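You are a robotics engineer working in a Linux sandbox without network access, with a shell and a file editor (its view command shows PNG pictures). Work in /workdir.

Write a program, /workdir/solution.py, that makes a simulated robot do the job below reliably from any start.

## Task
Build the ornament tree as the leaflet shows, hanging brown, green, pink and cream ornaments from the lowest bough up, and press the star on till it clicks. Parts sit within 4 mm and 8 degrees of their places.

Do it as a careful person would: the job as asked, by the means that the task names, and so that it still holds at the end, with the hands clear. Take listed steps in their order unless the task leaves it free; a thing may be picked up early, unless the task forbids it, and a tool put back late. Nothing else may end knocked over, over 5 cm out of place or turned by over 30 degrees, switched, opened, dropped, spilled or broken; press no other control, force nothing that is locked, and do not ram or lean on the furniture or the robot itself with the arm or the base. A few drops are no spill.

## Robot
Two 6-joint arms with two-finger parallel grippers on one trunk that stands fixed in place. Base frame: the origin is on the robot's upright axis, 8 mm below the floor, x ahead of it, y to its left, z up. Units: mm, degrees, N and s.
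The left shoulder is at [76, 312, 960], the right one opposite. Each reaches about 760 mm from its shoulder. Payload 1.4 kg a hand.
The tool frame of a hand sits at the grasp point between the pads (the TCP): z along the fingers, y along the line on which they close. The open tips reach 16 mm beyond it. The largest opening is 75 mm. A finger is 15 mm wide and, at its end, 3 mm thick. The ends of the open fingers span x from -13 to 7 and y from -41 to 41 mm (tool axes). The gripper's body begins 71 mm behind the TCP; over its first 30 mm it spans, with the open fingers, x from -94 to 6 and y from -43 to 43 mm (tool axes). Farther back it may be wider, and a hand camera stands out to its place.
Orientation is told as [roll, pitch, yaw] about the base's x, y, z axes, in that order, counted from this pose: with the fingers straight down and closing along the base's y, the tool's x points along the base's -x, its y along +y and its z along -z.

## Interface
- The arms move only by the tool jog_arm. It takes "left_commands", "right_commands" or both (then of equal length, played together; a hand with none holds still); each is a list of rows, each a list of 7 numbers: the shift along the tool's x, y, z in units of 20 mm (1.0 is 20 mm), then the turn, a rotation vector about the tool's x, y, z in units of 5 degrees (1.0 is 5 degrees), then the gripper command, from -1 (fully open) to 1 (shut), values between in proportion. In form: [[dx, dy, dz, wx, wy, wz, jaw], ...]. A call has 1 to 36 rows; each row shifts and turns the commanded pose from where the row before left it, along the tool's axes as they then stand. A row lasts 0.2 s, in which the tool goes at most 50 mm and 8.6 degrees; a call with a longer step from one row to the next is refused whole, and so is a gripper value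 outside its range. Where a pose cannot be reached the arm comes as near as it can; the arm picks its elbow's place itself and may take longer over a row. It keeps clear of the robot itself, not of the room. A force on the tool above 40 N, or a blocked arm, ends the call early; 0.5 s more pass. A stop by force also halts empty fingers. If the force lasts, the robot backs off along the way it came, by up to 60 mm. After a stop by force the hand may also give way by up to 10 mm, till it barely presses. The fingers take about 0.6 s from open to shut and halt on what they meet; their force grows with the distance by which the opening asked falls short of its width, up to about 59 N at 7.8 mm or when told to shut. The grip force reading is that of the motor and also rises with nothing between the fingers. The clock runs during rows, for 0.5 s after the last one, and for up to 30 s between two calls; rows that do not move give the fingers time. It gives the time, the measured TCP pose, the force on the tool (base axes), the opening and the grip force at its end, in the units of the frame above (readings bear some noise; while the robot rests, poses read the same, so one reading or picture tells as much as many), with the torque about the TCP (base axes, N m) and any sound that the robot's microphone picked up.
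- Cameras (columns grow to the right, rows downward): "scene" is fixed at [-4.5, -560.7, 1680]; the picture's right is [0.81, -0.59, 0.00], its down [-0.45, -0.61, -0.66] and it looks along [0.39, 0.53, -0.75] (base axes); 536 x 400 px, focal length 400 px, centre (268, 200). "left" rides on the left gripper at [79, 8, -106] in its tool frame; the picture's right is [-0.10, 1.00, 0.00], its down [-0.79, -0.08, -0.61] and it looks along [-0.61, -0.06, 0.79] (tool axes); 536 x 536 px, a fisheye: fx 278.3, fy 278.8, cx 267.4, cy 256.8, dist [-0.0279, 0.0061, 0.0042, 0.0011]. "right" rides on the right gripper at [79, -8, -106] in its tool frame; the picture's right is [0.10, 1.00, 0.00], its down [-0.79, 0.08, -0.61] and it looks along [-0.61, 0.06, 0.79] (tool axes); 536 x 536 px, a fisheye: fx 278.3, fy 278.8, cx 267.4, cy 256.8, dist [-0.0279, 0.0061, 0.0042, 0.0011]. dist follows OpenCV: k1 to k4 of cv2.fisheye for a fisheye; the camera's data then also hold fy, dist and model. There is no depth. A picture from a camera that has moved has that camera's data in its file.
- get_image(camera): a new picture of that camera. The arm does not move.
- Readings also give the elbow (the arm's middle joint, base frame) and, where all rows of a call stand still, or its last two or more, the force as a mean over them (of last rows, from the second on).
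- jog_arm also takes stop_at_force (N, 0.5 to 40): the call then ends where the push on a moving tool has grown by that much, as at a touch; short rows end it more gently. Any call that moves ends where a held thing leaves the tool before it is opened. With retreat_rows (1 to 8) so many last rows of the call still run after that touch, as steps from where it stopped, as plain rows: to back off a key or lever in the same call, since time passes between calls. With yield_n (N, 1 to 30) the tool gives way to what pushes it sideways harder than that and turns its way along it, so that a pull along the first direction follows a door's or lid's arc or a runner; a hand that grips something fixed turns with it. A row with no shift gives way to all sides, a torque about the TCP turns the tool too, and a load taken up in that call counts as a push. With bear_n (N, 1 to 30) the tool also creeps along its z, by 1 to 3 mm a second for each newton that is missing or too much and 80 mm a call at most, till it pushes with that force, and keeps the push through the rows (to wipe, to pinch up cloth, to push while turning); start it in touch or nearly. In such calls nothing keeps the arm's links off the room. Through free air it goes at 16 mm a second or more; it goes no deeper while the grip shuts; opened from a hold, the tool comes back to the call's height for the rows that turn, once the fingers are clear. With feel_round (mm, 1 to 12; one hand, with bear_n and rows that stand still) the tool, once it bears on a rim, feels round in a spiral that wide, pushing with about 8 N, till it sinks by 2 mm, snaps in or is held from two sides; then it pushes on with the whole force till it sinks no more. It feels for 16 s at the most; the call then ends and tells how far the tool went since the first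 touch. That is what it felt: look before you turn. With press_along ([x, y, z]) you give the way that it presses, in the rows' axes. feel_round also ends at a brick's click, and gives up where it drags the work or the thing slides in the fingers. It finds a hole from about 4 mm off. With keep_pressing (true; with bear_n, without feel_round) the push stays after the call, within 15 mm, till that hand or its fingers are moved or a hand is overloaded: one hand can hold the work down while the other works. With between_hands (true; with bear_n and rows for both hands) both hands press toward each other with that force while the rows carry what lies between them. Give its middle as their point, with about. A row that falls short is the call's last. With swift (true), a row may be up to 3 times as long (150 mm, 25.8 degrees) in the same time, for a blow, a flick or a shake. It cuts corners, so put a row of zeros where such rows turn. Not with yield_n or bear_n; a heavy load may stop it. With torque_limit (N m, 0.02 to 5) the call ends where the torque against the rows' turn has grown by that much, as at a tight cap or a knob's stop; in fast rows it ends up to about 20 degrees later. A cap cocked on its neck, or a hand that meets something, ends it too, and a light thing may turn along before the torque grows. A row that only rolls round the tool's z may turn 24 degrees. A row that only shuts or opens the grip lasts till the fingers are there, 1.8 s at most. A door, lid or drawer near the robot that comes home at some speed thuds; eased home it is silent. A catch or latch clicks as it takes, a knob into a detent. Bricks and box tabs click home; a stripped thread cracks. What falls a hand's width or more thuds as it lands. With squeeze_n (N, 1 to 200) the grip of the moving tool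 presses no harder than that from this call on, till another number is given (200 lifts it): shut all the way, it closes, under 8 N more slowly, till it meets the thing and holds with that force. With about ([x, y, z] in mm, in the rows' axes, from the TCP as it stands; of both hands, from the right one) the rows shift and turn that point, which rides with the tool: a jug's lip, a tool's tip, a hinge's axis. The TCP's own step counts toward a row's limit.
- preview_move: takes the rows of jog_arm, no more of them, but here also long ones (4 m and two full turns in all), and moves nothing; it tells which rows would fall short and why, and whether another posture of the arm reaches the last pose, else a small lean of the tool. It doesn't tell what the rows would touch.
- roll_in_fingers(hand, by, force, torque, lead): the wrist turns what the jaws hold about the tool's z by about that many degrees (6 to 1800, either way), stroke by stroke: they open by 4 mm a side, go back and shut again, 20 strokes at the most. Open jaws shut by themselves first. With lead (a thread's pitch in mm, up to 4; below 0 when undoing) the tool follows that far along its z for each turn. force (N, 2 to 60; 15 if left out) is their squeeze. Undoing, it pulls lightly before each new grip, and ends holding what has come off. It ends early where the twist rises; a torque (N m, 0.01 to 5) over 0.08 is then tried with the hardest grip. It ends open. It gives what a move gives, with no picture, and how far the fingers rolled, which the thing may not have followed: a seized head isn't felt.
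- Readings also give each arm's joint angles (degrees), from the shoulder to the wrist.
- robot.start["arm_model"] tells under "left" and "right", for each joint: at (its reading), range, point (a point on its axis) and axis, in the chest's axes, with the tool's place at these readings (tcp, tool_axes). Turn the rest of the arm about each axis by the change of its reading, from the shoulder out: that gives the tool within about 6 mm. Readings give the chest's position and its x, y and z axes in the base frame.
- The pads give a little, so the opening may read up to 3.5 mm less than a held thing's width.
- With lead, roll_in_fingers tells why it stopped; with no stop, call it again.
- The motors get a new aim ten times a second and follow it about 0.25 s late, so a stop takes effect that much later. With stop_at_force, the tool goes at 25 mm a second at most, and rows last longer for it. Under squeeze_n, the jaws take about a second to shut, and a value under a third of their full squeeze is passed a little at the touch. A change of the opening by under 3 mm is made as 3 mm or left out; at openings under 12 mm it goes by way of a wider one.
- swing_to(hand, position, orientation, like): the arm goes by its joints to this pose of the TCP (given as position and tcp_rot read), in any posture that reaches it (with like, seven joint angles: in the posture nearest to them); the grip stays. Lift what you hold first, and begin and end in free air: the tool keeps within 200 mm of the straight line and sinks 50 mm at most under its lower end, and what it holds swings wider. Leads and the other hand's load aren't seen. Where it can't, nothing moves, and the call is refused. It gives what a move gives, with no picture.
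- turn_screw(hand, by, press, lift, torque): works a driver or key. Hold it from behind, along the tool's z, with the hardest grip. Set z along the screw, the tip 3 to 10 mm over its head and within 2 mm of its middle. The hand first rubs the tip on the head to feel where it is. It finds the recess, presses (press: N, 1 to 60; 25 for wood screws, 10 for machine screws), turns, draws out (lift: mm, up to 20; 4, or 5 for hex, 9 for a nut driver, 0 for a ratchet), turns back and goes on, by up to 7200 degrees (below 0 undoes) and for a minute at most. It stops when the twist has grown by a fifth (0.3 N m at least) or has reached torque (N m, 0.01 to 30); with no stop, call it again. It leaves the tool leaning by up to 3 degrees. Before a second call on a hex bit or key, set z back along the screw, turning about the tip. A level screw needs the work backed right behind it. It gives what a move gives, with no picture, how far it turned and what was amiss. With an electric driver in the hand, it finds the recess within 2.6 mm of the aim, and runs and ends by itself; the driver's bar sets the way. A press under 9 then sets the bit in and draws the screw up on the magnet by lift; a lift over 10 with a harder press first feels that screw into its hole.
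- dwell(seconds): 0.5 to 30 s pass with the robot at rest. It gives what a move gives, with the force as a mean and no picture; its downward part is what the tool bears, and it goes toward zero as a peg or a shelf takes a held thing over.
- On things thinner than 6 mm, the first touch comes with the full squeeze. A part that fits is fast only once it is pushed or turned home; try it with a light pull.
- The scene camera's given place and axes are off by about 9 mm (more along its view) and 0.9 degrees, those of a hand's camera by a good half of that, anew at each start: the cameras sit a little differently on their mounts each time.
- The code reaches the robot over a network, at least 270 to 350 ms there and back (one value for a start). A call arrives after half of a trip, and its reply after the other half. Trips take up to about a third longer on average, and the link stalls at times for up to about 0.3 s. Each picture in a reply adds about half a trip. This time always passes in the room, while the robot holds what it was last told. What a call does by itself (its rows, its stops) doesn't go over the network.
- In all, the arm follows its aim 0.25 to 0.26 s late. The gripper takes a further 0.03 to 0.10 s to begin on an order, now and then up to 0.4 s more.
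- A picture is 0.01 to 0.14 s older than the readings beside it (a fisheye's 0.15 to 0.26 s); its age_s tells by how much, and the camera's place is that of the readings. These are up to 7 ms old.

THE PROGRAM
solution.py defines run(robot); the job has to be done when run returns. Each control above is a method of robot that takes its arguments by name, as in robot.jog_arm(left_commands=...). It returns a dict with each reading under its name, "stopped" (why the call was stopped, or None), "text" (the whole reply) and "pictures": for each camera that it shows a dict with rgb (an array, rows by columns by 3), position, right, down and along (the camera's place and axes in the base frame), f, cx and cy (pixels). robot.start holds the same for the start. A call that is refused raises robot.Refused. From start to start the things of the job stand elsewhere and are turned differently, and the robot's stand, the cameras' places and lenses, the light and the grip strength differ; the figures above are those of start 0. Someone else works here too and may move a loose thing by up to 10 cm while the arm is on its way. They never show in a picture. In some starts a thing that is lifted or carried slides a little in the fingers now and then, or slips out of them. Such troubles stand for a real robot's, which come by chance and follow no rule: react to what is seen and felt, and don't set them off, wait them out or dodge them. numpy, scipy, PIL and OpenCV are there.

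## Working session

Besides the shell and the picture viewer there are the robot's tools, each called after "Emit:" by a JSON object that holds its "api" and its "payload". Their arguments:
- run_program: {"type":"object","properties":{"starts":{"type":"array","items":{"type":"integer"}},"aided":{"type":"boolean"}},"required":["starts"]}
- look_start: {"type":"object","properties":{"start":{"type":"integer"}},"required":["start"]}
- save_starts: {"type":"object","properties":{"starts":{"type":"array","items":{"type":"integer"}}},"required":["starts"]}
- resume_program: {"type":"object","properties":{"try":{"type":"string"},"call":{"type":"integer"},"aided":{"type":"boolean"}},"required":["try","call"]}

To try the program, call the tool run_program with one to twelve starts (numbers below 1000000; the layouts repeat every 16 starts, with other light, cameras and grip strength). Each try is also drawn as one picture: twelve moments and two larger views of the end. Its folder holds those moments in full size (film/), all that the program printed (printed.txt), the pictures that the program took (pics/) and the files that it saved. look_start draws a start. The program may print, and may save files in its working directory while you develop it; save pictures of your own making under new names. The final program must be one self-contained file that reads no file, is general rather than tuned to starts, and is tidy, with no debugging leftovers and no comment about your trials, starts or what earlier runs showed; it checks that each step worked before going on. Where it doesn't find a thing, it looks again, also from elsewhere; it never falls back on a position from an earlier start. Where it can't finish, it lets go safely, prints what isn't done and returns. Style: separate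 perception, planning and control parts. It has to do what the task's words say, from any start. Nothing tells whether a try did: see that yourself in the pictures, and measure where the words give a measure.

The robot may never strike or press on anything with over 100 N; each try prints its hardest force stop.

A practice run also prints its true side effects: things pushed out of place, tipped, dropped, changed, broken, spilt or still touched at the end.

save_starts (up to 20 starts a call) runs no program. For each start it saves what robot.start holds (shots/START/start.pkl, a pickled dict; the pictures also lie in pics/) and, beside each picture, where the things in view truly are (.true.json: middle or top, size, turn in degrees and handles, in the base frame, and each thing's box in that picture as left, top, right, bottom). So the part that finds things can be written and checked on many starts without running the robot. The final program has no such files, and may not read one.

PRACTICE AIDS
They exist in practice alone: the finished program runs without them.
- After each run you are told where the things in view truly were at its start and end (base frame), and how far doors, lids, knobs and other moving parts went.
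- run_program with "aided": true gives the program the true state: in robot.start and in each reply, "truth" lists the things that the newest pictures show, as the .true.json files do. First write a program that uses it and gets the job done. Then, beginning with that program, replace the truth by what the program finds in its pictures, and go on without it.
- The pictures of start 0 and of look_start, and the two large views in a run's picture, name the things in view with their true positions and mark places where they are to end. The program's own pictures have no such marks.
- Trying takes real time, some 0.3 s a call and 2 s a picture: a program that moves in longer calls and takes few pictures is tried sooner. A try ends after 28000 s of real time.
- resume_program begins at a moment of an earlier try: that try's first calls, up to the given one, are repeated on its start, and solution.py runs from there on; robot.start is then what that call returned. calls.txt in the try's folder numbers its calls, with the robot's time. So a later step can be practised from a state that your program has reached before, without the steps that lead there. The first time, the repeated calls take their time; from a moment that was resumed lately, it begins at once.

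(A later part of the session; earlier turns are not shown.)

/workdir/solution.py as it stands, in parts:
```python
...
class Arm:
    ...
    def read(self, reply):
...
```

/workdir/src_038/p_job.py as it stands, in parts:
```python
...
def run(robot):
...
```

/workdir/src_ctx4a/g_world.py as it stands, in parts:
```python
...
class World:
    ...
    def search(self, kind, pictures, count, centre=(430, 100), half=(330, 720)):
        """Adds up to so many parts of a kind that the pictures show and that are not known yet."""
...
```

```bash
cd /workdir; wc -l src/*; grep -n "def " src/p_job.py src/o_*.py 2>/dev/null | head -90; grep -n "leeway" src/*.py | head -40
```

```text
   274 src/a_core.py
   150 src/b_cam.py
    57 src/base.py
   166 src/c_cal.py
   211 src/d_fit.py
     3 src/dog.py
    16 src/e1.py
    26 src/e2.py
    28 src/e3.py
    14 src/e4.py
    15 src/e5.py
    49 src/e6.py
    15 src/e7.py
    21 src/e8.py
   159 src/e_kit.py
   204 src/f_find.py
   270 src/g_world.py
   228 src/h_plan.py
   451 src/i_grasp.py
   123 src/m_ctl.py
    76 src/n_crew.py
   182 src/o_scout.py
   426 src/p_job.py
   110 src/x.py
    21 src/x12.py
    17 src/y1.py
    31 src/y4.py
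    10 src/y5.py
    42 src/y6.py
    15 src/y7.py
    30 src/y8.py
  3440 total
src/p_job.py:13:    def __init__(self, robot):
src/p_job.py:20:    def planner(self, steps, leeway=0, without=None):
src/p_job.py:25:    def grip(self, arm, kind, grasp):
src/p_job.py:38:    def let_go(self, arm):
src/p_job.py:46:    def sight(self, arm, part):
src/p_job.py:53:    def take(self, arm, part, grasp, spare):
src/p_job.py:66:    def shove(self, part):
src/p_job.py:80:    def fetch(self, steps):
src/p_job.py:96:    def hold_out(self, arm, planner):
src/p_job.py:105:    def hand_over(self, giver, planner, meeting):
src/p_job.py:109:        def goal(*distances):
src/p_job.py:124:    def put_down(self, arm):
src/p_job.py:133:    def tools_along(self, arm, route):
src/p_job.py:136:    def aim_at(self, arm, route, unsure=False):
src/p_job.py:142:    def line_up(self, arm, route, leeway):
src/p_job.py:158:    def find_pin(self, arm, rim):
src/p_job.py:169:    def enter(self, arm, route, rim, vigour):
src/p_job.py:189:    def thread(self, arm, seat):
src/p_job.py:203:    def press_on(self, arm, seat):
src/p_job.py:213:    def mount(self, arm, route, tools, vigour):
src/p_job.py:223:    def release(self, arm, load):
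src/p_job.py:228:    def place(self, arm, route, leeway):
src/p_job.py:250:    def deliver(self, steps):
src/p_job.py:261:    def recover(self, steps):
src/p_job.py:277:    def loosen(self, part):
src/p_job.py:284:    def seated(self, step):
src/p_job.py:293:    def advance(self, steps):
src/p_job.py:310:    def nudge(self, limb, swivel):
src/p_job.py:328:    def straighten(self):
src/p_job.py:337:    def adjust(self, part, without, twist=0.0, sink=0.0):
src/p_job.py:353:    def true_up(self, step, tolerance):
src/p_job.py:361:    def put_right(self, _):
src/p_job.py:366:    def choose_turn(self):
src/p_job.py:371:    def undone(self, steps):
src/p_job.py:374:    def complete(self, stage, setbacks):
src/p_job.py:384:    def build(self, stages):
src/p_job.py:397:    def stand_clear(self, _):
src/p_job.py:405:def persist(action):
src/p_job.py:415:def run(robot):
src/o_scout.py:5:def telling_points(part):
src/o_scout.py:17:    def __init__(self, robot):
src/o_scout.py:23:    def overview(self, jitter):
src/o_scout.py:38:    def survey(self, jitter):
src/o_scout.py:52:    def follow_up(self, kind, pictures):
src/o_scout.py:60:    def two_views(self, part, points, slope, distance):
src/o_scout.py:62:        def broadside(toward):
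src/o_scout.py:65:        def aside(toward, direction, degrees):
src/o_scout.py:74:    def examine(self, part):
src/o_scout.py:77:    def find(self, kind):
src/o_scout.py:94:    def circle_post(self, distance):
src/o_scout.py:98:        def novelty(toward):
src/o_scout.py:107:    def study_post(self):
src/o_scout.py:116:    def watch(self, arm, points=(), keep_off=()):
src/o_scout.py:122:        def rate(toward):
src/o_scout.py:131:    def regard(self, arm, others=(), unsure=False):
src/o_scout.py:140:    def confirm(self, step):
src/o_scout.py:152:    def stuck(self, step):
src/o_scout.py:157:    def twist(self, step):
src/o_scout.py:162:        def rate(slant, toward):
src/o_scout.py:174:    def review(self):
src/d_fit.py:106:        nearest, leeway = np.full(len(rays), np.inf), np.zeros(len(rays))
src/d_fit.py:111:                leeways = {solid.material or "grey": 60, "hole": -5, "edge": -18 if guess.shape.holes else -2}
src/d_fit.py:112:                leeway[entry < nearest] = leeways.get(material, 1)
src/d_fit.py:114:        clear &= nearest > depth + leeway
src/i_grasp.py:228:    The anchors tell, for each step that may be taken, the frame in which its way counts. The leeway is the cost of
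src/i_grasp.py:232:    def __init__(self, models, anchors, blocks, table, random, leeway=0.0, caprice=0.0):
src/i_grasp.py:234:        self.kind, self.leeway = next(iter(anchors)).kind, leeway
src/i_grasp.py:271:        return self.grasps.carrying + np.max([self.placing(model, self.grasps, route) for route in self.routes(self.leeway)], 0)
src/i_grasp.py:276:        for route in self.routes(self.leeway + 2.9, fineness=2):
src/p_job.py:20:    def planner(self, steps, leeway=0, without=None):
src/p_job.py:23:        return Planner([arm.model for arm in self.arms], anchors, world.blocks(without), world.table, self.random, leeway, caprice)
src/p_job.py:83:        for leeway in LEEWAYS:
src/p_job.py:84:            planner = self.planner(steps, leeway, part)
src/p_job.py:142:    def line_up(self, arm, route, leeway):
src/p_job.py:148:            planner = self.planner([route.step], leeway)
src/p_job.py:228:    def place(self, arm, route, leeway):
src/p_job.py:235:            if not (route := self.line_up(arm, route, leeway)):
src/p_job.py:253:        for leeway in LEEWAYS:
src/p_job.py:254:            planner = self.planner(steps, leeway)
src/p_job.py:256:                return self.place(arm, route, leeway)
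src/x.py:72:wrap_(Planner,'pick',after=lambda r,s,*a: r and print('PICK',r[1].side,round(r[0],1),s.leeway,r[3],*gs_(r[2])))
```

```bash
cd /workdir; python3 - <<'E'
import re
s=open('solution.py').read()
for n in ['grip','hand_over','open_to','shut','release','let_go']:
    for m in re.finditer(r'\n    def %s\(.*?(?=\n    def |\n\n\n)'%n,s,re.S):
        print(m.group(0))
E
```

```text
    def grip(self, arm, kind, grasp):
        soft, width = kind.family == "ornament", grasp.width[0]
        arm.shut(grasp.force[0])
        if soft and arm.opening > width - 2.5:
            # Paper bulges from the other hand's grip; pinched to size now, it can't let the fingers snap in later.
            arm.open_to(width - 5.8, squeeze_n=12)
            arm.shut(grasp.force[0])
        if not 0.55 * width < arm.opening < (width - 0.5 if soft else width + 6):
            arm.open_to(width + SPARE)
            arm.move(withdrawn(arm.tool, [APPROACH])[0], touching=True)
            raise Setback(f"the {arm.hand} hand missed the {kind.name}")
        arm.load, arm.grasp, self.views = Part(kind, inverse(grasp.tool[0])), grasp, []


    def hand_over(self, giver, planner, meeting):
        """Passes a part on, unless it turns out to lie in the fingers so that the hand-over has to be planned anew."""
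        taker, load, grasp = self.other(giver), giver.load, meeting.grasp

        def goal(*distances):
            return withdrawn(inverse(self.discord) @ giver.tool @ load.pose @ grasp.tool[0], distances)

        self.go(giver, meeting.joints)
        taker.open_to(grasp.gape[0])
        self.watch(giver)
        self.regard(giver, unsure=True)
        if planner.still_meets(giver.model, giver.hold, meeting):
            self.go(taker, taker.model.solve(goal(APPROACH)[0]))
            self.regard(giver)
        if planner.still_meets(giver.model, giver.hold, meeting):
            taker.reach(*goal(35, 0))
            self.grip(taker, load.kind, grasp)
            self.let_go(giver)


    def open_to(self, width, **options):
        self.jaw = max(1 - width / 37.5, -1)
        self.jog(self.still(1), **options)


    def shut(self, force):
        self.jaw = 1.0
        self.jog(self.still(1), squeeze_n=float(force))


    def release(self, arm, load):
        blocks = Part(load.kind, arm.tool @ load.pose).blocks
        self.let_go(arm)
        self.unsettled = blocks


    def let_go(self, arm):
        """Opens a hand and draws it straight back, the farther the more room there is."""
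        arm.load = None
        arm.open_to(arm.grasp.width[0] + SPARE)
        way = withdrawn(arm.tool, APPROACH + 15 * np.arange(5))
        free = arm.space(self.blocks() + self.other(arm).obstacles).clearance(arm.model.solve(way[1:])) > MARGIN
        arm.move(way[np.argmin([*free, False])], touching=True)
```

Emit:
{"api": "run_program", "payload": {"starts": [104,105,106,107,109,110,114,140]}}

```text
start 104: the program ran to its end; ended at 2956 s after 1019 calls; force stops 0; side effects: none; picture: runs/039_start104/film.png
truly, at the start (base frame, mm): ornament tree stand middle [339.0, 218.0, 872.0], turned -167.0 degrees; turned trunk middle [195.0, -119.0, 794.0], turned -102.0 degrees; longest fir bough middle [505.0, 538.0, 777.0], turned -95.0 degrees; little brown paper ball middle [248.0, 121.0, 762.0], turned 130.0 degrees; little brown paper ball middle [213.0, -63.0, 800.0], turned -113.0 degrees; trunk bead middle [246.0, -180.0, 779.0], turned -113.0 degrees; long fir bough middle [443.0, 543.0, 777.0], turned -95.0 degrees; little green paper ball middle [312.0, -18.0, 800.0], turned -113.0 degrees; little green paper ball middle [281.0, -91.0, 800.0], turned -113.0 degrees; trunk bead middle [306.0, -205.0, 779.0], turned -113.0 degrees; short fir bough middle [380.0, 549.0, 777.0], turned -95.0 degrees; little pink paper drop middle [380.0, -46.0, 800.0], turned -113.0 degrees; little pink paper drop middle [350.0, -120.0, 800.0], turned -113.0 degrees; trunk bead middle [366.0, -230.0, 779.0], turned -113.0 degrees; shortest fir bough middle [322.0, 609.0, 777.0], turned -95.0 degrees; little cream paper drop middle [449.0, -75.0, 800.0], turned -113.0 degrees
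truly, at the end (base frame, mm): ornament tree stand middle [344.0, 212.0, 872.0], turned -162.0 degrees; turned trunk middle [344.0, 212.0, 798.0], turned -162.0 degrees; longest fir bough middle [344.0, 212.0, 838.0], turned -161.0 degrees; little brown paper ball middle [448.0, 249.0, 801.0], turned -161.0 degrees; little brown paper ball middle [240.0, 176.0, 801.0], turned -161.0 degrees; trunk bead middle [344.0, 212.0, 860.0], turned -164.0 degrees; long fir bough middle [344.0, 213.0, 885.0], turned 107.0 degrees; little green paper ball middle [372.0, 125.0, 848.0], turned -72.0 degrees; little green paper ball middle [318.0, 301.0, 848.0], turned -72.0 degrees; trunk bead middle [344.0, 213.0, 907.0], turned -72.0 degrees; short fir bough middle [344.0, 212.0, 932.0], turned -164.0 degrees; little pink paper drop middle [275.0, 192.0, 894.0], turned 15.0 degrees; little pink paper drop middle [413.0, 233.0, 895.0], turned 17.0 degrees; trunk bead middle [344.0, 213.0, 954.0], turned -71.0 degrees; shortest fir bough middle [344.0, 213.0, 979.0], turned 107.0 degrees; little cream paper drop middle [329.0, 264.0, 942.0], turned -72.0 degrees
Trying again: the place of the brown ball is not to be seen.
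The tree is complete.

start 105: the program ran to its end; ended at 2555 s after 891 calls; force stops 0; side effects: none; picture: runs/039_start105/film.png
truly, at the start (base frame, mm): ornament tree stand middle [449.0, 33.0, 866.0], turned 133.0 degrees; turned trunk middle [266.0, -350.0, 788.0], turned -62.0 degrees; longest fir bough middle [571.0, 321.0, 771.0], turned -99.0 degrees; little brown paper ball middle [306.0, -171.0, 794.0], turned -125.0 degrees; little brown paper ball middle [273.0, -249.0, 794.0], turned 93.0 degrees; trunk bead middle [348.0, -387.0, 773.0], turned -92.0 degrees; long fir bough middle [509.0, 331.0, 771.0], turned -99.0 degrees; little green paper ball middle [423.0, -100.0, 756.0], turned -150.0 degrees; little green paper ball middle [349.0, -292.0, 794.0], turned -92.0 degrees; trunk bead middle [412.0, -390.0, 773.0], turned -92.0 degrees; short fir bough middle [447.0, 341.0, 771.0], turned -99.0 degrees; little pink paper drop middle [426.0, -215.0, 794.0], turned -92.0 degrees; little pink paper drop middle [423.0, -295.0, 794.0], turned -92.0 degrees; trunk bead middle [477.0, -392.0, 773.0], turned -92.0 degrees; shortest fir bough middle [393.0, 406.0, 771.0], turned -99.0 degrees; little cream paper drop middle [500.0, -218.0, 794.0], turned -92.0 degrees
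truly, at the end (base frame, mm): ornament tree stand middle [452.0, 29.0, 866.0], turned 133.0 degrees; turned trunk middle [452.0, 29.0, 792.0], turned 42.0 degrees; longest fir bough middle [452.0, 29.0, 832.0], turned 133.0 degrees; little brown paper ball middle [376.0, 108.0, 795.0], turned -45.0 degrees; little brown paper ball middle [528.0, -50.0, 795.0], turned -46.0 degrees; trunk bead middle [452.0, 29.0, 948.0], turned -137.0 degrees; long fir bough middle [452.0, 29.0, 878.0], turned 44.0 degrees; little green paper ball middle [387.0, -36.0, 841.0], turned 45.0 degrees; little green paper ball middle [519.0, 92.0, 841.0], turned -137.0 degrees; trunk bead middle [452.0, 29.0, 854.0], turned -137.0 degrees; short fir bough middle [452.0, 29.0, 925.0], turned 133.0 degrees; little pink paper drop middle [402.0, 80.0, 888.0], turned -46.0 degrees; little pink paper drop middle [501.0, -24.0, 888.0], turned -47.0 degrees; trunk bead middle [452.0, 28.0, 901.0], turned -47.0 degrees; shortest fir bough middle [452.0, 29.0, 972.0], turned -136.0 degrees; little cream paper drop middle [414.0, -9.0, 935.0], turned 44.0 degrees
Trying again: the trunk slipped out of the right hand.
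Trying again: the bead slipped out of the right hand.
The tree is complete.

start 106: the program ran to its end; ended at 2436 s after 843 calls; force stops 0; side effects: none; picture: runs/039_start106/film.png
truly, at the start (base frame, mm): ornament tree stand middle [476.0, 200.0, 876.0], turned -149.0 degrees; turned trunk middle [355.0, -174.0, 798.0], turned -125.0 degrees; longest fir bough middle [546.0, 535.0, 781.0], turned -96.0 degrees; little brown paper ball middle [374.0, -30.0, 804.0], turned -88.0 degrees; little brown paper ball middle [376.0, -110.0, 804.0], turned -88.0 degrees; trunk bead middle [455.0, -202.0, 783.0], turned -88.0 degrees; long fir bough middle [484.0, 541.0, 781.0], turned -96.0 degrees; little green paper ball middle [388.0, 83.0, 766.0], turned -35.0 degrees; little green paper ball middle [450.0, -107.0, 804.0], turned -88.0 degrees; trunk bead middle [520.0, -201.0, 783.0], turned -88.0 degrees; short fir bough middle [421.0, 547.0, 781.0], turned -96.0 degrees; little pink paper drop middle [522.0, -25.0, 804.0], turned -88.0 degrees; little pink paper drop middle [524.0, -105.0, 804.0], turned -88.0 degrees; trunk bead middle [585.0, -199.0, 783.0], turned -88.0 degrees; shortest fir bough middle [364.0, 609.0, 781.0], turned -96.0 degrees; little cream paper drop middle [596.0, -23.0, 804.0], turned -88.0 degrees
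truly, at the end (base frame, mm): ornament tree stand middle [476.0, 201.0, 876.0], turned -153.0 degrees; turned trunk middle [476.0, 200.0, 802.0], turned -62.0 degrees; longest fir bough middle [476.0, 201.0, 842.0], turned -62.0 degrees; little brown paper ball middle [426.0, 299.0, 805.0], turned -63.0 degrees; little brown paper ball middle [526.0, 103.0, 805.0], turned -63.0 degrees; trunk bead middle [476.0, 201.0, 911.0], turned -62.0 degrees; long fir bough middle [476.0, 201.0, 888.0], turned 28.0 degrees; little green paper ball middle [395.0, 157.0, 851.0], turned 28.0 degrees; little green paper ball middle [557.0, 244.0, 851.0], turned 28.0 degrees; short fir bough middle [476.0, 200.0, 935.0], turned 117.0 degrees; little pink paper drop middle [444.0, 265.0, 898.0], turned -63.0 degrees; little pink paper drop middle [510.0, 137.0, 898.0], turned -62.0 degrees; trunk bead middle [476.0, 201.0, 958.0], turned 117.0 degrees; shortest fir bough middle [476.0, 201.0, 982.0], turned -153.0 degrees; little cream paper drop middle [428.0, 177.0, 946.0], turned -154.0 degrees; little cream paper drop middle [523.0, 226.0, 945.0], turned -155.0 degrees
The tree is complete.

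start 107: the program ran to its end; ended at 2494 s after 834 calls; force stops 0; side effects: none; picture: runs/039_start107/film.png
truly, at the start (base frame, mm): ornament tree stand middle [411.0, 59.0, 878.0], turned -111.0 degrees; turned trunk middle [331.0, -269.0, 800.0], turned -58.0 degrees; longest fir bough middle [560.0, 374.0, 783.0], turned -85.0 degrees; little brown paper ball middle [361.0, -109.0, 806.0], turned -91.0 degrees; little brown paper ball middle [359.0, -189.0, 806.0], turned -91.0 degrees; trunk bead middle [433.0, -286.0, 785.0], turned -91.0 degrees; long fir bough middle [497.0, 369.0, 783.0], turned -85.0 degrees; little green paper ball middle [435.0, -111.0, 806.0], turned -91.0 degrees; little green paper ball middle [371.0, -394.0, 768.0], turned 32.0 degrees; trunk bead middle [498.0, -287.0, 785.0], turned -91.0 degrees; short fir bough middle [434.0, 364.0, 783.0], turned -85.0 degrees; little pink paper drop middle [509.0, -112.0, 806.0], turned -91.0 degrees; little pink paper drop middle [507.0, -192.0, 806.0], turned -91.0 degrees; trunk bead middle [563.0, -288.0, 785.0], turned -91.0 degrees; shortest fir bough middle [367.0, 413.0, 783.0], turned -85.0 degrees; little cream paper drop middle [583.0, -113.0, 806.0], turned -91.0 degrees
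truly, at the end (base frame, mm): ornament tree stand middle [414.0, 61.0, 878.0], turned -111.0 degrees; turned trunk middle [414.0, 61.0, 804.0], turned -18.0 degrees; longest fir bough middle [414.0, 61.0, 844.0], turned 159.0 degrees; little brown paper ball middle [312.0, 101.0, 807.0], turned 158.0 degrees; little brown paper ball middle [516.0, 21.0, 807.0], turned -22.0 degrees; trunk bead middle [414.0, 60.0, 866.0], turned -21.0 degrees; long fir bough middle [414.0, 61.0, 890.0], turned 69.0 degrees; little green paper ball middle [380.0, -25.0, 853.0], turned -112.0 degrees; little green paper ball middle [448.0, 146.0, 853.0], turned -112.0 degrees; trunk bead middle [414.0, 61.0, 913.0], turned -111.0 degrees; short fir bough middle [414.0, 61.0, 937.0], turned 159.0 degrees; little pink paper drop middle [348.0, 88.0, 900.0], turned 158.0 degrees; little pink paper drop middle [481.0, 34.0, 900.0], turned -22.0 degrees; trunk bead middle [414.0, 60.0, 960.0], turned -111.0 degrees; shortest fir bough middle [414.0, 61.0, 984.0], turned 69.0 degrees; little cream paper drop middle [395.0, 10.0, 948.0], turned -110.0 degrees
The tree is complete.

start 109: the program ran to its end; ended at 2293 s after 773 calls; force stops 0; side effects: none; picture: runs/039_start109/film.png
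truly, at the start (base frame, mm): ornament tree stand middle [400.0, 168.0, 874.0], turned 136.0 degrees; turned trunk middle [423.0, 3.0, 796.0], turned 74.0 degrees; longest fir bough middle [489.0, 530.0, 779.0], turned -79.0 degrees; little brown paper ball middle [335.0, -207.0, 802.0], turned -114.0 degrees; little brown paper ball middle [338.0, -329.0, 764.0], turned 143.0 degrees; trunk bead middle [420.0, -214.0, 781.0], turned -94.0 degrees; long fir bough middle [427.0, 518.0, 779.0], turned -79.0 degrees; little green paper ball middle [419.0, -322.0, 764.0], turned 177.0 degrees; little green paper ball middle [335.0, 6.0, 802.0], turned 3.0 degrees; trunk bead middle [485.0, -219.0, 781.0], turned -94.0 degrees; short fir bough middle [365.0, 506.0, 779.0], turned -79.0 degrees; little pink paper drop middle [505.0, -45.0, 802.0], turned -94.0 degrees; little pink paper drop middle [499.0, -125.0, 802.0], turned -94.0 degrees; trunk bead middle [549.0, -224.0, 781.0], turned -94.0 degrees; shortest fir bough middle [293.0, 548.0, 779.0], turned -79.0 degrees; little cream paper drop middle [578.0, -51.0, 802.0], turned -94.0 degrees
truly, at the end (base frame, mm): ornament tree stand middle [399.0, 167.0, 874.0], turned 133.0 degrees; turned trunk middle [399.0, 166.0, 800.0], turned 41.0 degrees; longest fir bough middle [399.0, 167.0, 840.0], turned 133.0 degrees; little brown paper ball middle [325.0, 248.0, 803.0], turned -48.0 degrees; little brown paper ball middle [474.0, 87.0, 803.0], turned 134.0 degrees; trunk bead middle [399.0, 166.0, 862.0], turned -48.0 degrees; long fir bough middle [399.0, 166.0, 887.0], turned 43.0 degrees; little green paper ball middle [467.0, 228.0, 850.0], turned 42.0 degrees; little green paper ball middle [332.0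, 104.0, 850.0], turned 43.0 degrees; trunk bead middle [399.0, 166.0, 909.0], turned -47.0 degrees; short fir bough middle [399.0, 166.0, 934.0], turned 133.0 degrees; little pink paper drop middle [351.0, 220.0, 897.0], turned -48.0 degrees; little pink paper drop middle [447.0, 113.0, 897.0], turned -48.0 degrees; trunk bead middle [399.0, 166.0, 956.0], turned -48.0 degrees; shortest fir bough middle [399.0, 167.0, 981.0], turned -137.0 degrees; little cream paper drop middle [359.0, 131.0, 944.0], turned -138.0 degrees
The tree is complete.

start 110: the program ran to its end; ended at 2333 s after 789 calls; force stops 0; side effects: none; picture: runs/039_start110/film.png
truly, at the start (base frame, mm): ornament tree stand middle [372.0, 198.0, 872.0], turned 25.0 degrees; turned trunk middle [283.0, -203.0, 794.0], turned 27.0 degrees; longest fir bough middle [484.0, 484.0, 777.0], turned -81.0 degrees; little brown paper ball middle [275.0, -58.0, 800.0], turned -82.0 degrees; little brown paper ball middle [222.0, 50.0, 761.0], turned -159.0 degrees; trunk bead middle [375.0, -221.0, 779.0], turned -82.0 degrees; long fir bough middle [421.0, 475.0, 777.0], turned -81.0 degrees; little green paper ball middle [349.0, -48.0, 800.0], turned -82.0 degrees; little green paper ball middle [487.0, -316.0, 762.0], turned 45.0 degrees; trunk bead middle [439.0, -212.0, 779.0], turned -82.0 degrees; short fir bough middle [359.0, 465.0, 777.0], turned -81.0 degrees; little pink paper drop middle [422.0, -38.0, 800.0], turned -82.0 degrees; little pink paper drop middle [433.0, -117.0, 800.0], turned -82.0 degrees; trunk bead middle [503.0, -203.0, 779.0], turned -82.0 degrees; shortest fir bough middle [289.0, 511.0, 777.0], turned -81.0 degrees; little cream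 paper drop middle [495.0, -28.0, 800.0], turned -82.0 degrees
truly, at the end (base frame, mm): ornament tree stand middle [374.0, 199.0, 872.0], turned 26.0 degrees; little brown paper ball middle [275.0, 150.0, 801.0], turned -154.0 degrees; long fir bough middle [374.0, 199.0, 885.0], turned -64.0 degrees; little green paper ball middle [414.0, 116.0, 848.0], turned -64.0 degrees; little green paper ball middle [335.0, 282.0, 848.0], turned 115.0 degrees; short fir bough middle [374.0, 199.0, 932.0], turned -155.0 degrees; little pink paper drop middle [308.0, 169.0, 895.0], turned 25.0 degrees; little pink paper drop middle [439.0, 230.0, 895.0], turned -156.0 degrees; trunk bead middle [374.0, 199.0, 954.0], turned -63.0 degrees; shortest fir bough middle [374.0, 198.0, 979.0], turned 116.0 degrees; little cream paper drop middle [351.0, 247.0, 942.0], turned -65.0 degrees; little cream paper drop middle [398.0, 150.0, 942.0], turned -63.0 degrees; gold star middle [374.0, 199.0, 1021.0], turned 27.0 degrees; first ornament tree parts board middle [385.0, 469.0, 757.0], turned -81.0 degrees; paper drop box middle [326.0, -643.0, 764.0], turned -89.0 degrees; brass bell box middle [416.0, -635.0, 761.0], turned -88.0 degrees
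Trying again: the long bough did not go onto the post.
Trying again: the left hand missed the star.
The tree is complete.

start 114: the program ran to its end; ended at 3175 s after 1229 calls; force stops 1, the hardest at 40 N; side effects: none; picture: runs/039_start114/film.png
truly, at the start (base frame, mm): ornament tree stand middle [466.0, 286.0, 868.0], turned 3.0 degrees; turned trunk middle [317.0, -88.0, 790.0], turned -60.0 degrees; longest fir bough middle [474.0, 590.0, 773.0], turned -86.0 degrees; little brown paper ball middle [321.0, 57.0, 796.0], turned -84.0 degrees; little brown paper ball middle [329.0, -22.0, 796.0], turned -84.0 degrees; trunk bead middle [414.0, -109.0, 775.0], turned -84.0 degrees; long fir bough middle [412.0, 586.0, 773.0], turned -86.0 degrees; little green paper ball middle [368.0, -231.0, 758.0], turned -135.0 degrees; little green paper ball middle [399.0, -58.0, 796.0], turned -168.0 degrees; trunk bead middle [479.0, -102.0, 775.0], turned -84.0 degrees; short fir bough middle [349.0, 581.0, 773.0], turned -86.0 degrees; little pink paper drop middle [468.0, 72.0, 796.0], turned -84.0 degrees; little pink paper drop middle [476.0, -7.0, 796.0], turned -84.0 degrees; trunk bead middle [544.0, -96.0, 775.0], turned -84.0 degrees; shortest fir bough middle [282.0, 632.0, 773.0], turned -86.0 degrees; little cream paper drop middle [542.0, 80.0, 796.0], turned -84.0 degrees
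truly, at the end (base frame, mm): ornament tree stand middle [463.0, 289.0, 868.0], turned 5.0 degrees; turned trunk middle [463.0, 289.0, 794.0], turned 92.0 degrees; longest fir bough middle [463.0, 289.0, 834.0], turned 96.0 degrees; little brown paper ball middle [475.0, 180.0, 797.0], turned -84.0 degrees; trunk bead middle [464.0, 289.0, 950.0], turned -86.0 degrees; long fir bough middle [463.0, 289.0, 881.0], turned 5.0 degrees; little green paper ball middle [555.0, 298.0, 844.0], turned 5.0 degrees; little green paper ball middle [372.0, 282.0, 844.0], turned -176.0 degrees; trunk bead middle [464.0, 289.0, 856.0], turned 5.0 degrees; short fir bough middle [464.0, 289.0, 928.0], turned 95.0 degrees; little pink paper drop middle [459.0, 361.0, 891.0], turned -86.0 degrees; little pink paper drop middle [468.0, 217.0, 891.0], turned -86.0 degrees; trunk bead middle [463.0, 289.0, 903.0], turned -85.0 degrees; shortest fir bough middle [463.0, 289.0, 975.0], turned -175.0 degrees; little cream paper drop middle [542.0, 82.0, 796.0], turned -76.0 degrees; little cream paper drop middle [410.0, 284.0, 936.0], turned 3.0 degrees
Trying again: the long bough did not go over the pin.
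Trying again: the left arm was held up on its way.
Trying again: found no cream drop.
Trying again: found no cream drop.
Giving up: found no cream drop. Not done: cream drop, star.

start 140: the program ran to its end; ended at 2544 s after 845 calls; force stops 0; side effects: none; picture: runs/039_start140/film.png
truly, at the start (base frame, mm): ornament tree stand middle [562.0, 130.0, 865.0], turned -110.0 degrees; turned trunk middle [449.0, -336.0, 753.0], turned 1.0 degrees; longest fir bough middle [637.0, 520.0, 769.0], turned -80.0 degrees; little brown paper ball middle [368.0, -56.0, 793.0], turned -89.0 degrees; little brown paper ball middle [369.0, -136.0, 793.0], turned -89.0 degrees; trunk bead middle [446.0, -230.0, 772.0], turned -89.0 degrees; long fir bough middle [574.0, 509.0, 769.0], turned -80.0 degrees; little green paper ball middle [374.0, -271.0, 793.0], turned 130.0 degrees; little green paper ball middle [443.0, -135.0, 793.0], turned -89.0 degrees; trunk bead middle [511.0, -229.0, 772.0], turned -89.0 degrees; short fir bough middle [512.0, 498.0, 769.0], turned -80.0 degrees; little pink paper drop middle [516.0, -54.0, 793.0], turned -89.0 degrees; little pink paper drop middle [517.0, -134.0, 793.0], turned -89.0 degrees; trunk bead middle [576.0, -229.0, 772.0], turned -89.0 degrees; shortest fir bough middle [441.0, 542.0, 769.0], turned -80.0 degrees; little cream paper drop middle [590.0, -53.0, 793.0], turned -89.0 degrees
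truly, at the end (base frame, mm): ornament tree stand middle [558.0, 137.0, 865.0], turned -113.0 degrees; turned trunk middle [559.0, 137.0, 791.0], turned 157.0 degrees; longest fir bough middle [559.0, 137.0, 830.0], turned 67.0 degrees; little brown paper ball middle [514.0, 36.0, 793.0], turned -115.0 degrees; little brown paper ball middle [603.0, 237.0, 793.0], turned -114.0 degrees; trunk bead middle [558.0, 137.0, 947.0], turned -113.0 degrees; long fir bough middle [558.0, 137.0, 877.0], turned -23.0 degrees; little green paper ball middle [643.0, 102.0, 840.0], turned 157.0 degrees; little green paper ball middle [474.0, 172.0, 840.0], turned -23.0 degrees; trunk bead middle [558.0, 137.0, 900.0], turned 69.0 degrees; short fir bough middle [559.0, 137.0, 924.0], turned 67.0 degrees; little pink paper drop middle [529.0, 71.0, 887.0], turned -114.0 degrees; little pink paper drop middle [588.0, 203.0, 887.0], turned -114.0 degrees; trunk bead middle [559.0, 137.0, 853.0], turned -112.0 degrees; shortest fir bough middle [558.0, 137.0, 971.0], turned -23.0 degrees; little cream paper drop middle [509.0, 159.0, 934.0], turned -22.0 degrees
The tree is complete.
```

```bash
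cd /workdir; for s in 104 105 106 107 109 110 114 140; do echo $s $(ls runs/039_start$s/pics/*.png | tail -4 | xargs -n1 basename) / $(ls runs/039_start$s/film | tr '\n' ' '); done; cat mm.py; cat src/o_scout.py | sed -n 15,95p
```

```text
104 990_left.png 991_right.png 993_left.png 994_right.png / 00_0s.png 01_51s.png 02_146s.png 03_240s.png 04_411s.png 05_637s.png 06_978s.png 07_1210s.png 08_1505s.png 09_1856s.png 10_2408s.png 11_2956s.png
105 944_left.png 947_right.png 949_right.png 952_left.png / 00_0s.png 01_51s.png 02_109s.png 03_197s.png 04_340s.png 05_582s.png 06_892s.png 07_1168s.png 08_1448s.png 09_1695s.png 10_2106s.png 11_2555s.png
106 899_left.png 901_left.png 903_left.png 905_left.png / 00_0s.png 01_51s.png 02_108s.png 03_200s.png 04_344s.png 05_547s.png 06_855s.png 07_1121s.png 08_1390s.png 09_1627s.png 10_2004s.png 11_2436s.png
107 890_left.png 893_left.png 895_left.png 897_left.png / 00_0s.png 01_53s.png 02_113s.png 03_236s.png 04_380s.png 05_618s.png 06_858s.png 07_1117s.png 08_1378s.png 09_1694s.png 10_2099s.png 11_2494s.png
109 827_left.png 829_left.png 831_left.png 833_left.png / 00_0s.png 01_52s.png 02_96s.png 03_201s.png 04_354s.png 05_550s.png 06_769s.png 07_1062s.png 08_1313s.png 09_1616s.png 10_1893s.png 11_2293s.png
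110 844_left.png 846_left.png 848_left.png 850_left.png / 00_0s.png 01_51s.png 02_95s.png 03_197s.png 04_361s.png 05_560s.png 06_779s.png 07_1084s.png 08_1343s.png 09_1659s.png 10_1938s.png 11_2333s.png
114 993_left.png 995_left.png 997_left.png 999_left.png / 00_0s.png 01_53s.png 02_110s.png 03_286s.png 04_487s.png 05_765s.png 06_1050s.png 07_1300s.png 08_1607s.png 09_2200s.png 10_2708s.png 11_3175s.png
140 899_left.png 902_left.png 904_left.png 907_left.png / 00_0s.png 01_52s.png 02_113s.png 03_227s.png 04_386s.png 05_610s.png 06_847s.png 07_1109s.png 08_1382s.png 09_1717s.png 10_2116s.png 11_2544s.png
import sys,cv2,glob
from mont import mont
run,cols,scale=sys.argv[1],int(sys.argv[2]),float(sys.argv[3]);ims=[]
for n in sys.argv[4:]:
    f=glob.glob(f'runs/{run}/pics/{int(n):03d}_*.png')[0];im=cv2.convertScaleAbs(cv2.imread(f)[::-1,::-1][110:510,68:468].copy(),alpha=1.2)
    cv2.putText(im,f.split('/')[-1],(4,20),0,0.7,(255,255,0),2);ims.append(im)
mont(ims,cols,'v/m.png',scale)
    """Takes the pictures that keep the knowledge of the table up to date."""

    def __init__(self, robot):
        super().__init__(robot)
        # The directions from which the held part has been seen, and how the two arms' reckonings differ there.
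        self.views, self.discord = [], frame()
        self.vain_searches = 0

    def overview(self, jitter):
        """Pictures of the whole table, from postures that differ from the usual ones by up to the jitter."""
        pictures = []
        for arm in self.arms:
            self.go(arm, PARKED)
        for arm in self.arms:
            if not arm.load:
                arm.open_to(75)
                postures = SURVEY + self.random.uniform(-jitter, jitter, SURVEY.shape) * [1, 0.3, 0.3, 0.3, 1, 1]
                for joints in postures[arm.space(self.blocks()).clearance(postures) > 0]:
                    self.travel(arm, joints)
                    pictures.append(arm.picture())
                self.travel(arm, PARKED)
        return pictures

    def survey(self, jitter):
        """Calibrates the arms and finds all that is on the table."""
        self.unfold()
        pictures = self.overview(jitter)
        models = {hand: ArmModel(hand) for hand in HANDS}
        calibration = Calibration(pictures, models)
        stand, views = find_stand(pictures)
        calibration.level(np.degrees(np.cross(EZ, stand[:3, 2])), views)
        self.world = World(pictures, calibration.cloud, find_stand(pictures)[0])
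        for arm in self.arms:
            arm.model = models[arm.hand]
        for kind in KIT:
            self.follow_up(kind, pictures)

    def follow_up(self, kind, pictures):
        """Looks closely at whatever might be a missing part of a kind."""
        world = self.world
        for _, part in world.suspects(kind, pictures, 6)[:3] if world.missing(kind) > 0 else ():
            if world.missing(kind) and world.vacant(part.place):
                world.loose.append(part)
                self.examine(part)

    def two_views(self, part, points, slope, distance):
        """Pictures of a part from two directions; a bough is seen from its sides, where its hooks tell up from down."""
        def broadside(toward):
            return -4 * abs(toward @ part.pose[:3, 0]) * (part.kind.family == "bough")

        def aside(toward, direction, degrees):
            return -abs(angle(toward, direction) - degrees) / 15

        arm = self.nearest(part.place)
        first = self.look(arm, points, lambda toward: broadside(toward) + aside(toward, EZ, slope), part, distance)
        second = self.look(arm, points, lambda toward: broadside(toward) + aside(toward, EZ, slope) / 3
                           + 1.25 * aside(toward, first.eye - part.place, 45), part, distance)
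        return [first, second]

    def examine(self, part):
        return self.world.examine(part, self.two_views(part, np.vstack([telling_points(part), [part.place] * 2]), 20, 160))

    def find(self, kind):
        """A loose part of a kind, freshly examined; the table is searched anew if any such part has gone astray."""
        world = self.world
        for jitter in (0, 4, 12):
            if jitter or world.missing(kind) > 0:
                pictures = self.overview(jitter)
                world.take_stock(pictures)
                self.follow_up(kind, pictures)
            parts = [part for part in world.loose if part.kind is kind]
            if parts:
                part = min(parts, key=lambda part: (part.refusals, norm(part.place - world.stand[:3, 3])))
                if self.examine(part):
                    self.vain_searches = 0
                    return part
        self.vain_searches += 1
        raise (Setback if self.vain_searches < 3 else Defeat)(f"found no {kind.name}")

    def circle_post(self, distance):
        """Pictures of the post from four directions that differ in how they meet its faces."""
```

View /workdir/runs/039_start114/film.png

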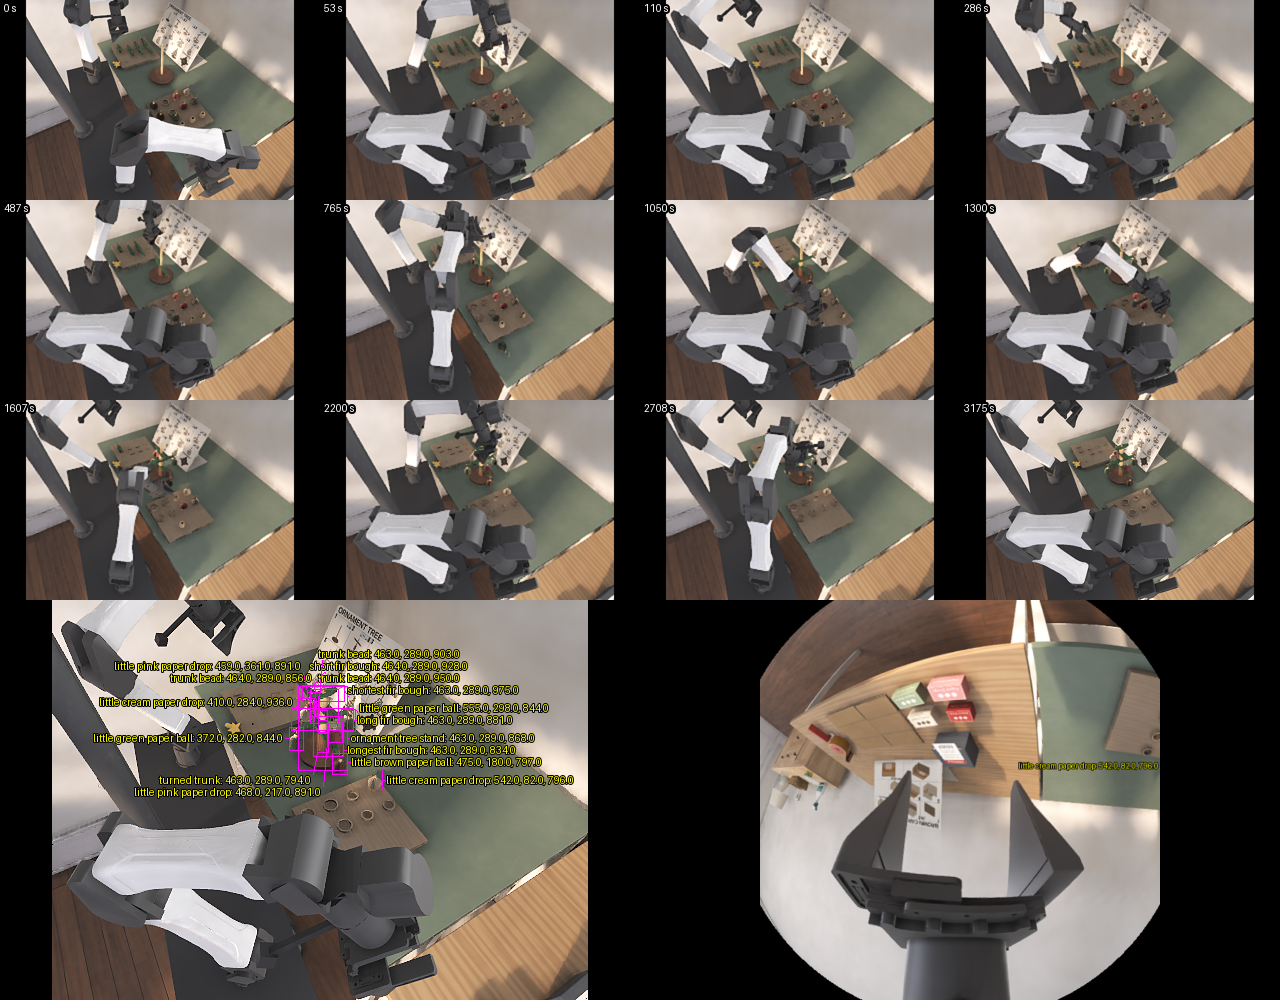

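```bash
cd /workdir; cat > /tmp/v.py <<'E'
import cv2,glob,re,numpy as np
def row(run):
    fs=sorted(glob.glob(f'runs/{run}/pics/*.png'),key=lambda f:int(re.search(r'/(\d+)_[a-z]+\.png',f).group(1)))[-5:]
    ims=[]
    for f in fs:
        im=cv2.convertScaleAbs(cv2.imread(f)[::-1,::-1][90:470,88:448].copy(),alpha=1.2)
        cv2.putText(im,run[4:]+' '+f.split('/')[-1][:-4],(4,20),0,0.6,(255,255,0),2);ims.append(im)
    return np.hstack(ims)
for n,rs in enumerate([['038_start102','038_start103','039_start104'],['039_start105','039_start106','039_start107'],['039_start109','039_start110','039_start140']]):
    cv2.imwrite(f'v/end{n}.png',np.vstack([row(r) for r in rs]))
E
python3 /tmp/v.py; sed -n 203,212p src/p_job.py; grep -il click runs/039_start104/*.txt; tail -3 runs/039_start104/calls.txt | cut -c1-200; cmp solution.py runs/039_start104/solution.py && cmp solution.py runs/038_start102/solution.py && echo same; grep -n "open(\|np.load\|pickle\|truth" solution.py
```

```text
    def press_on(self, arm, seat):
        push = 0
        for harder in STAR_PUSHES:
            if arm.clicked or not arm.feel([seat] * 3, np.linspace(push, harder, 4)[1:]):
                break
            push = harder
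        arm.feel([seat] * 4, np.linspace(push, 0, 5)[1:])
        if not arm.clicked:
            raise Setback("the star did not click")

1017 2953.0 s jog_arm
1018 2954.2 s jog_arm
1019 2955.7 s jog_arm
same
```

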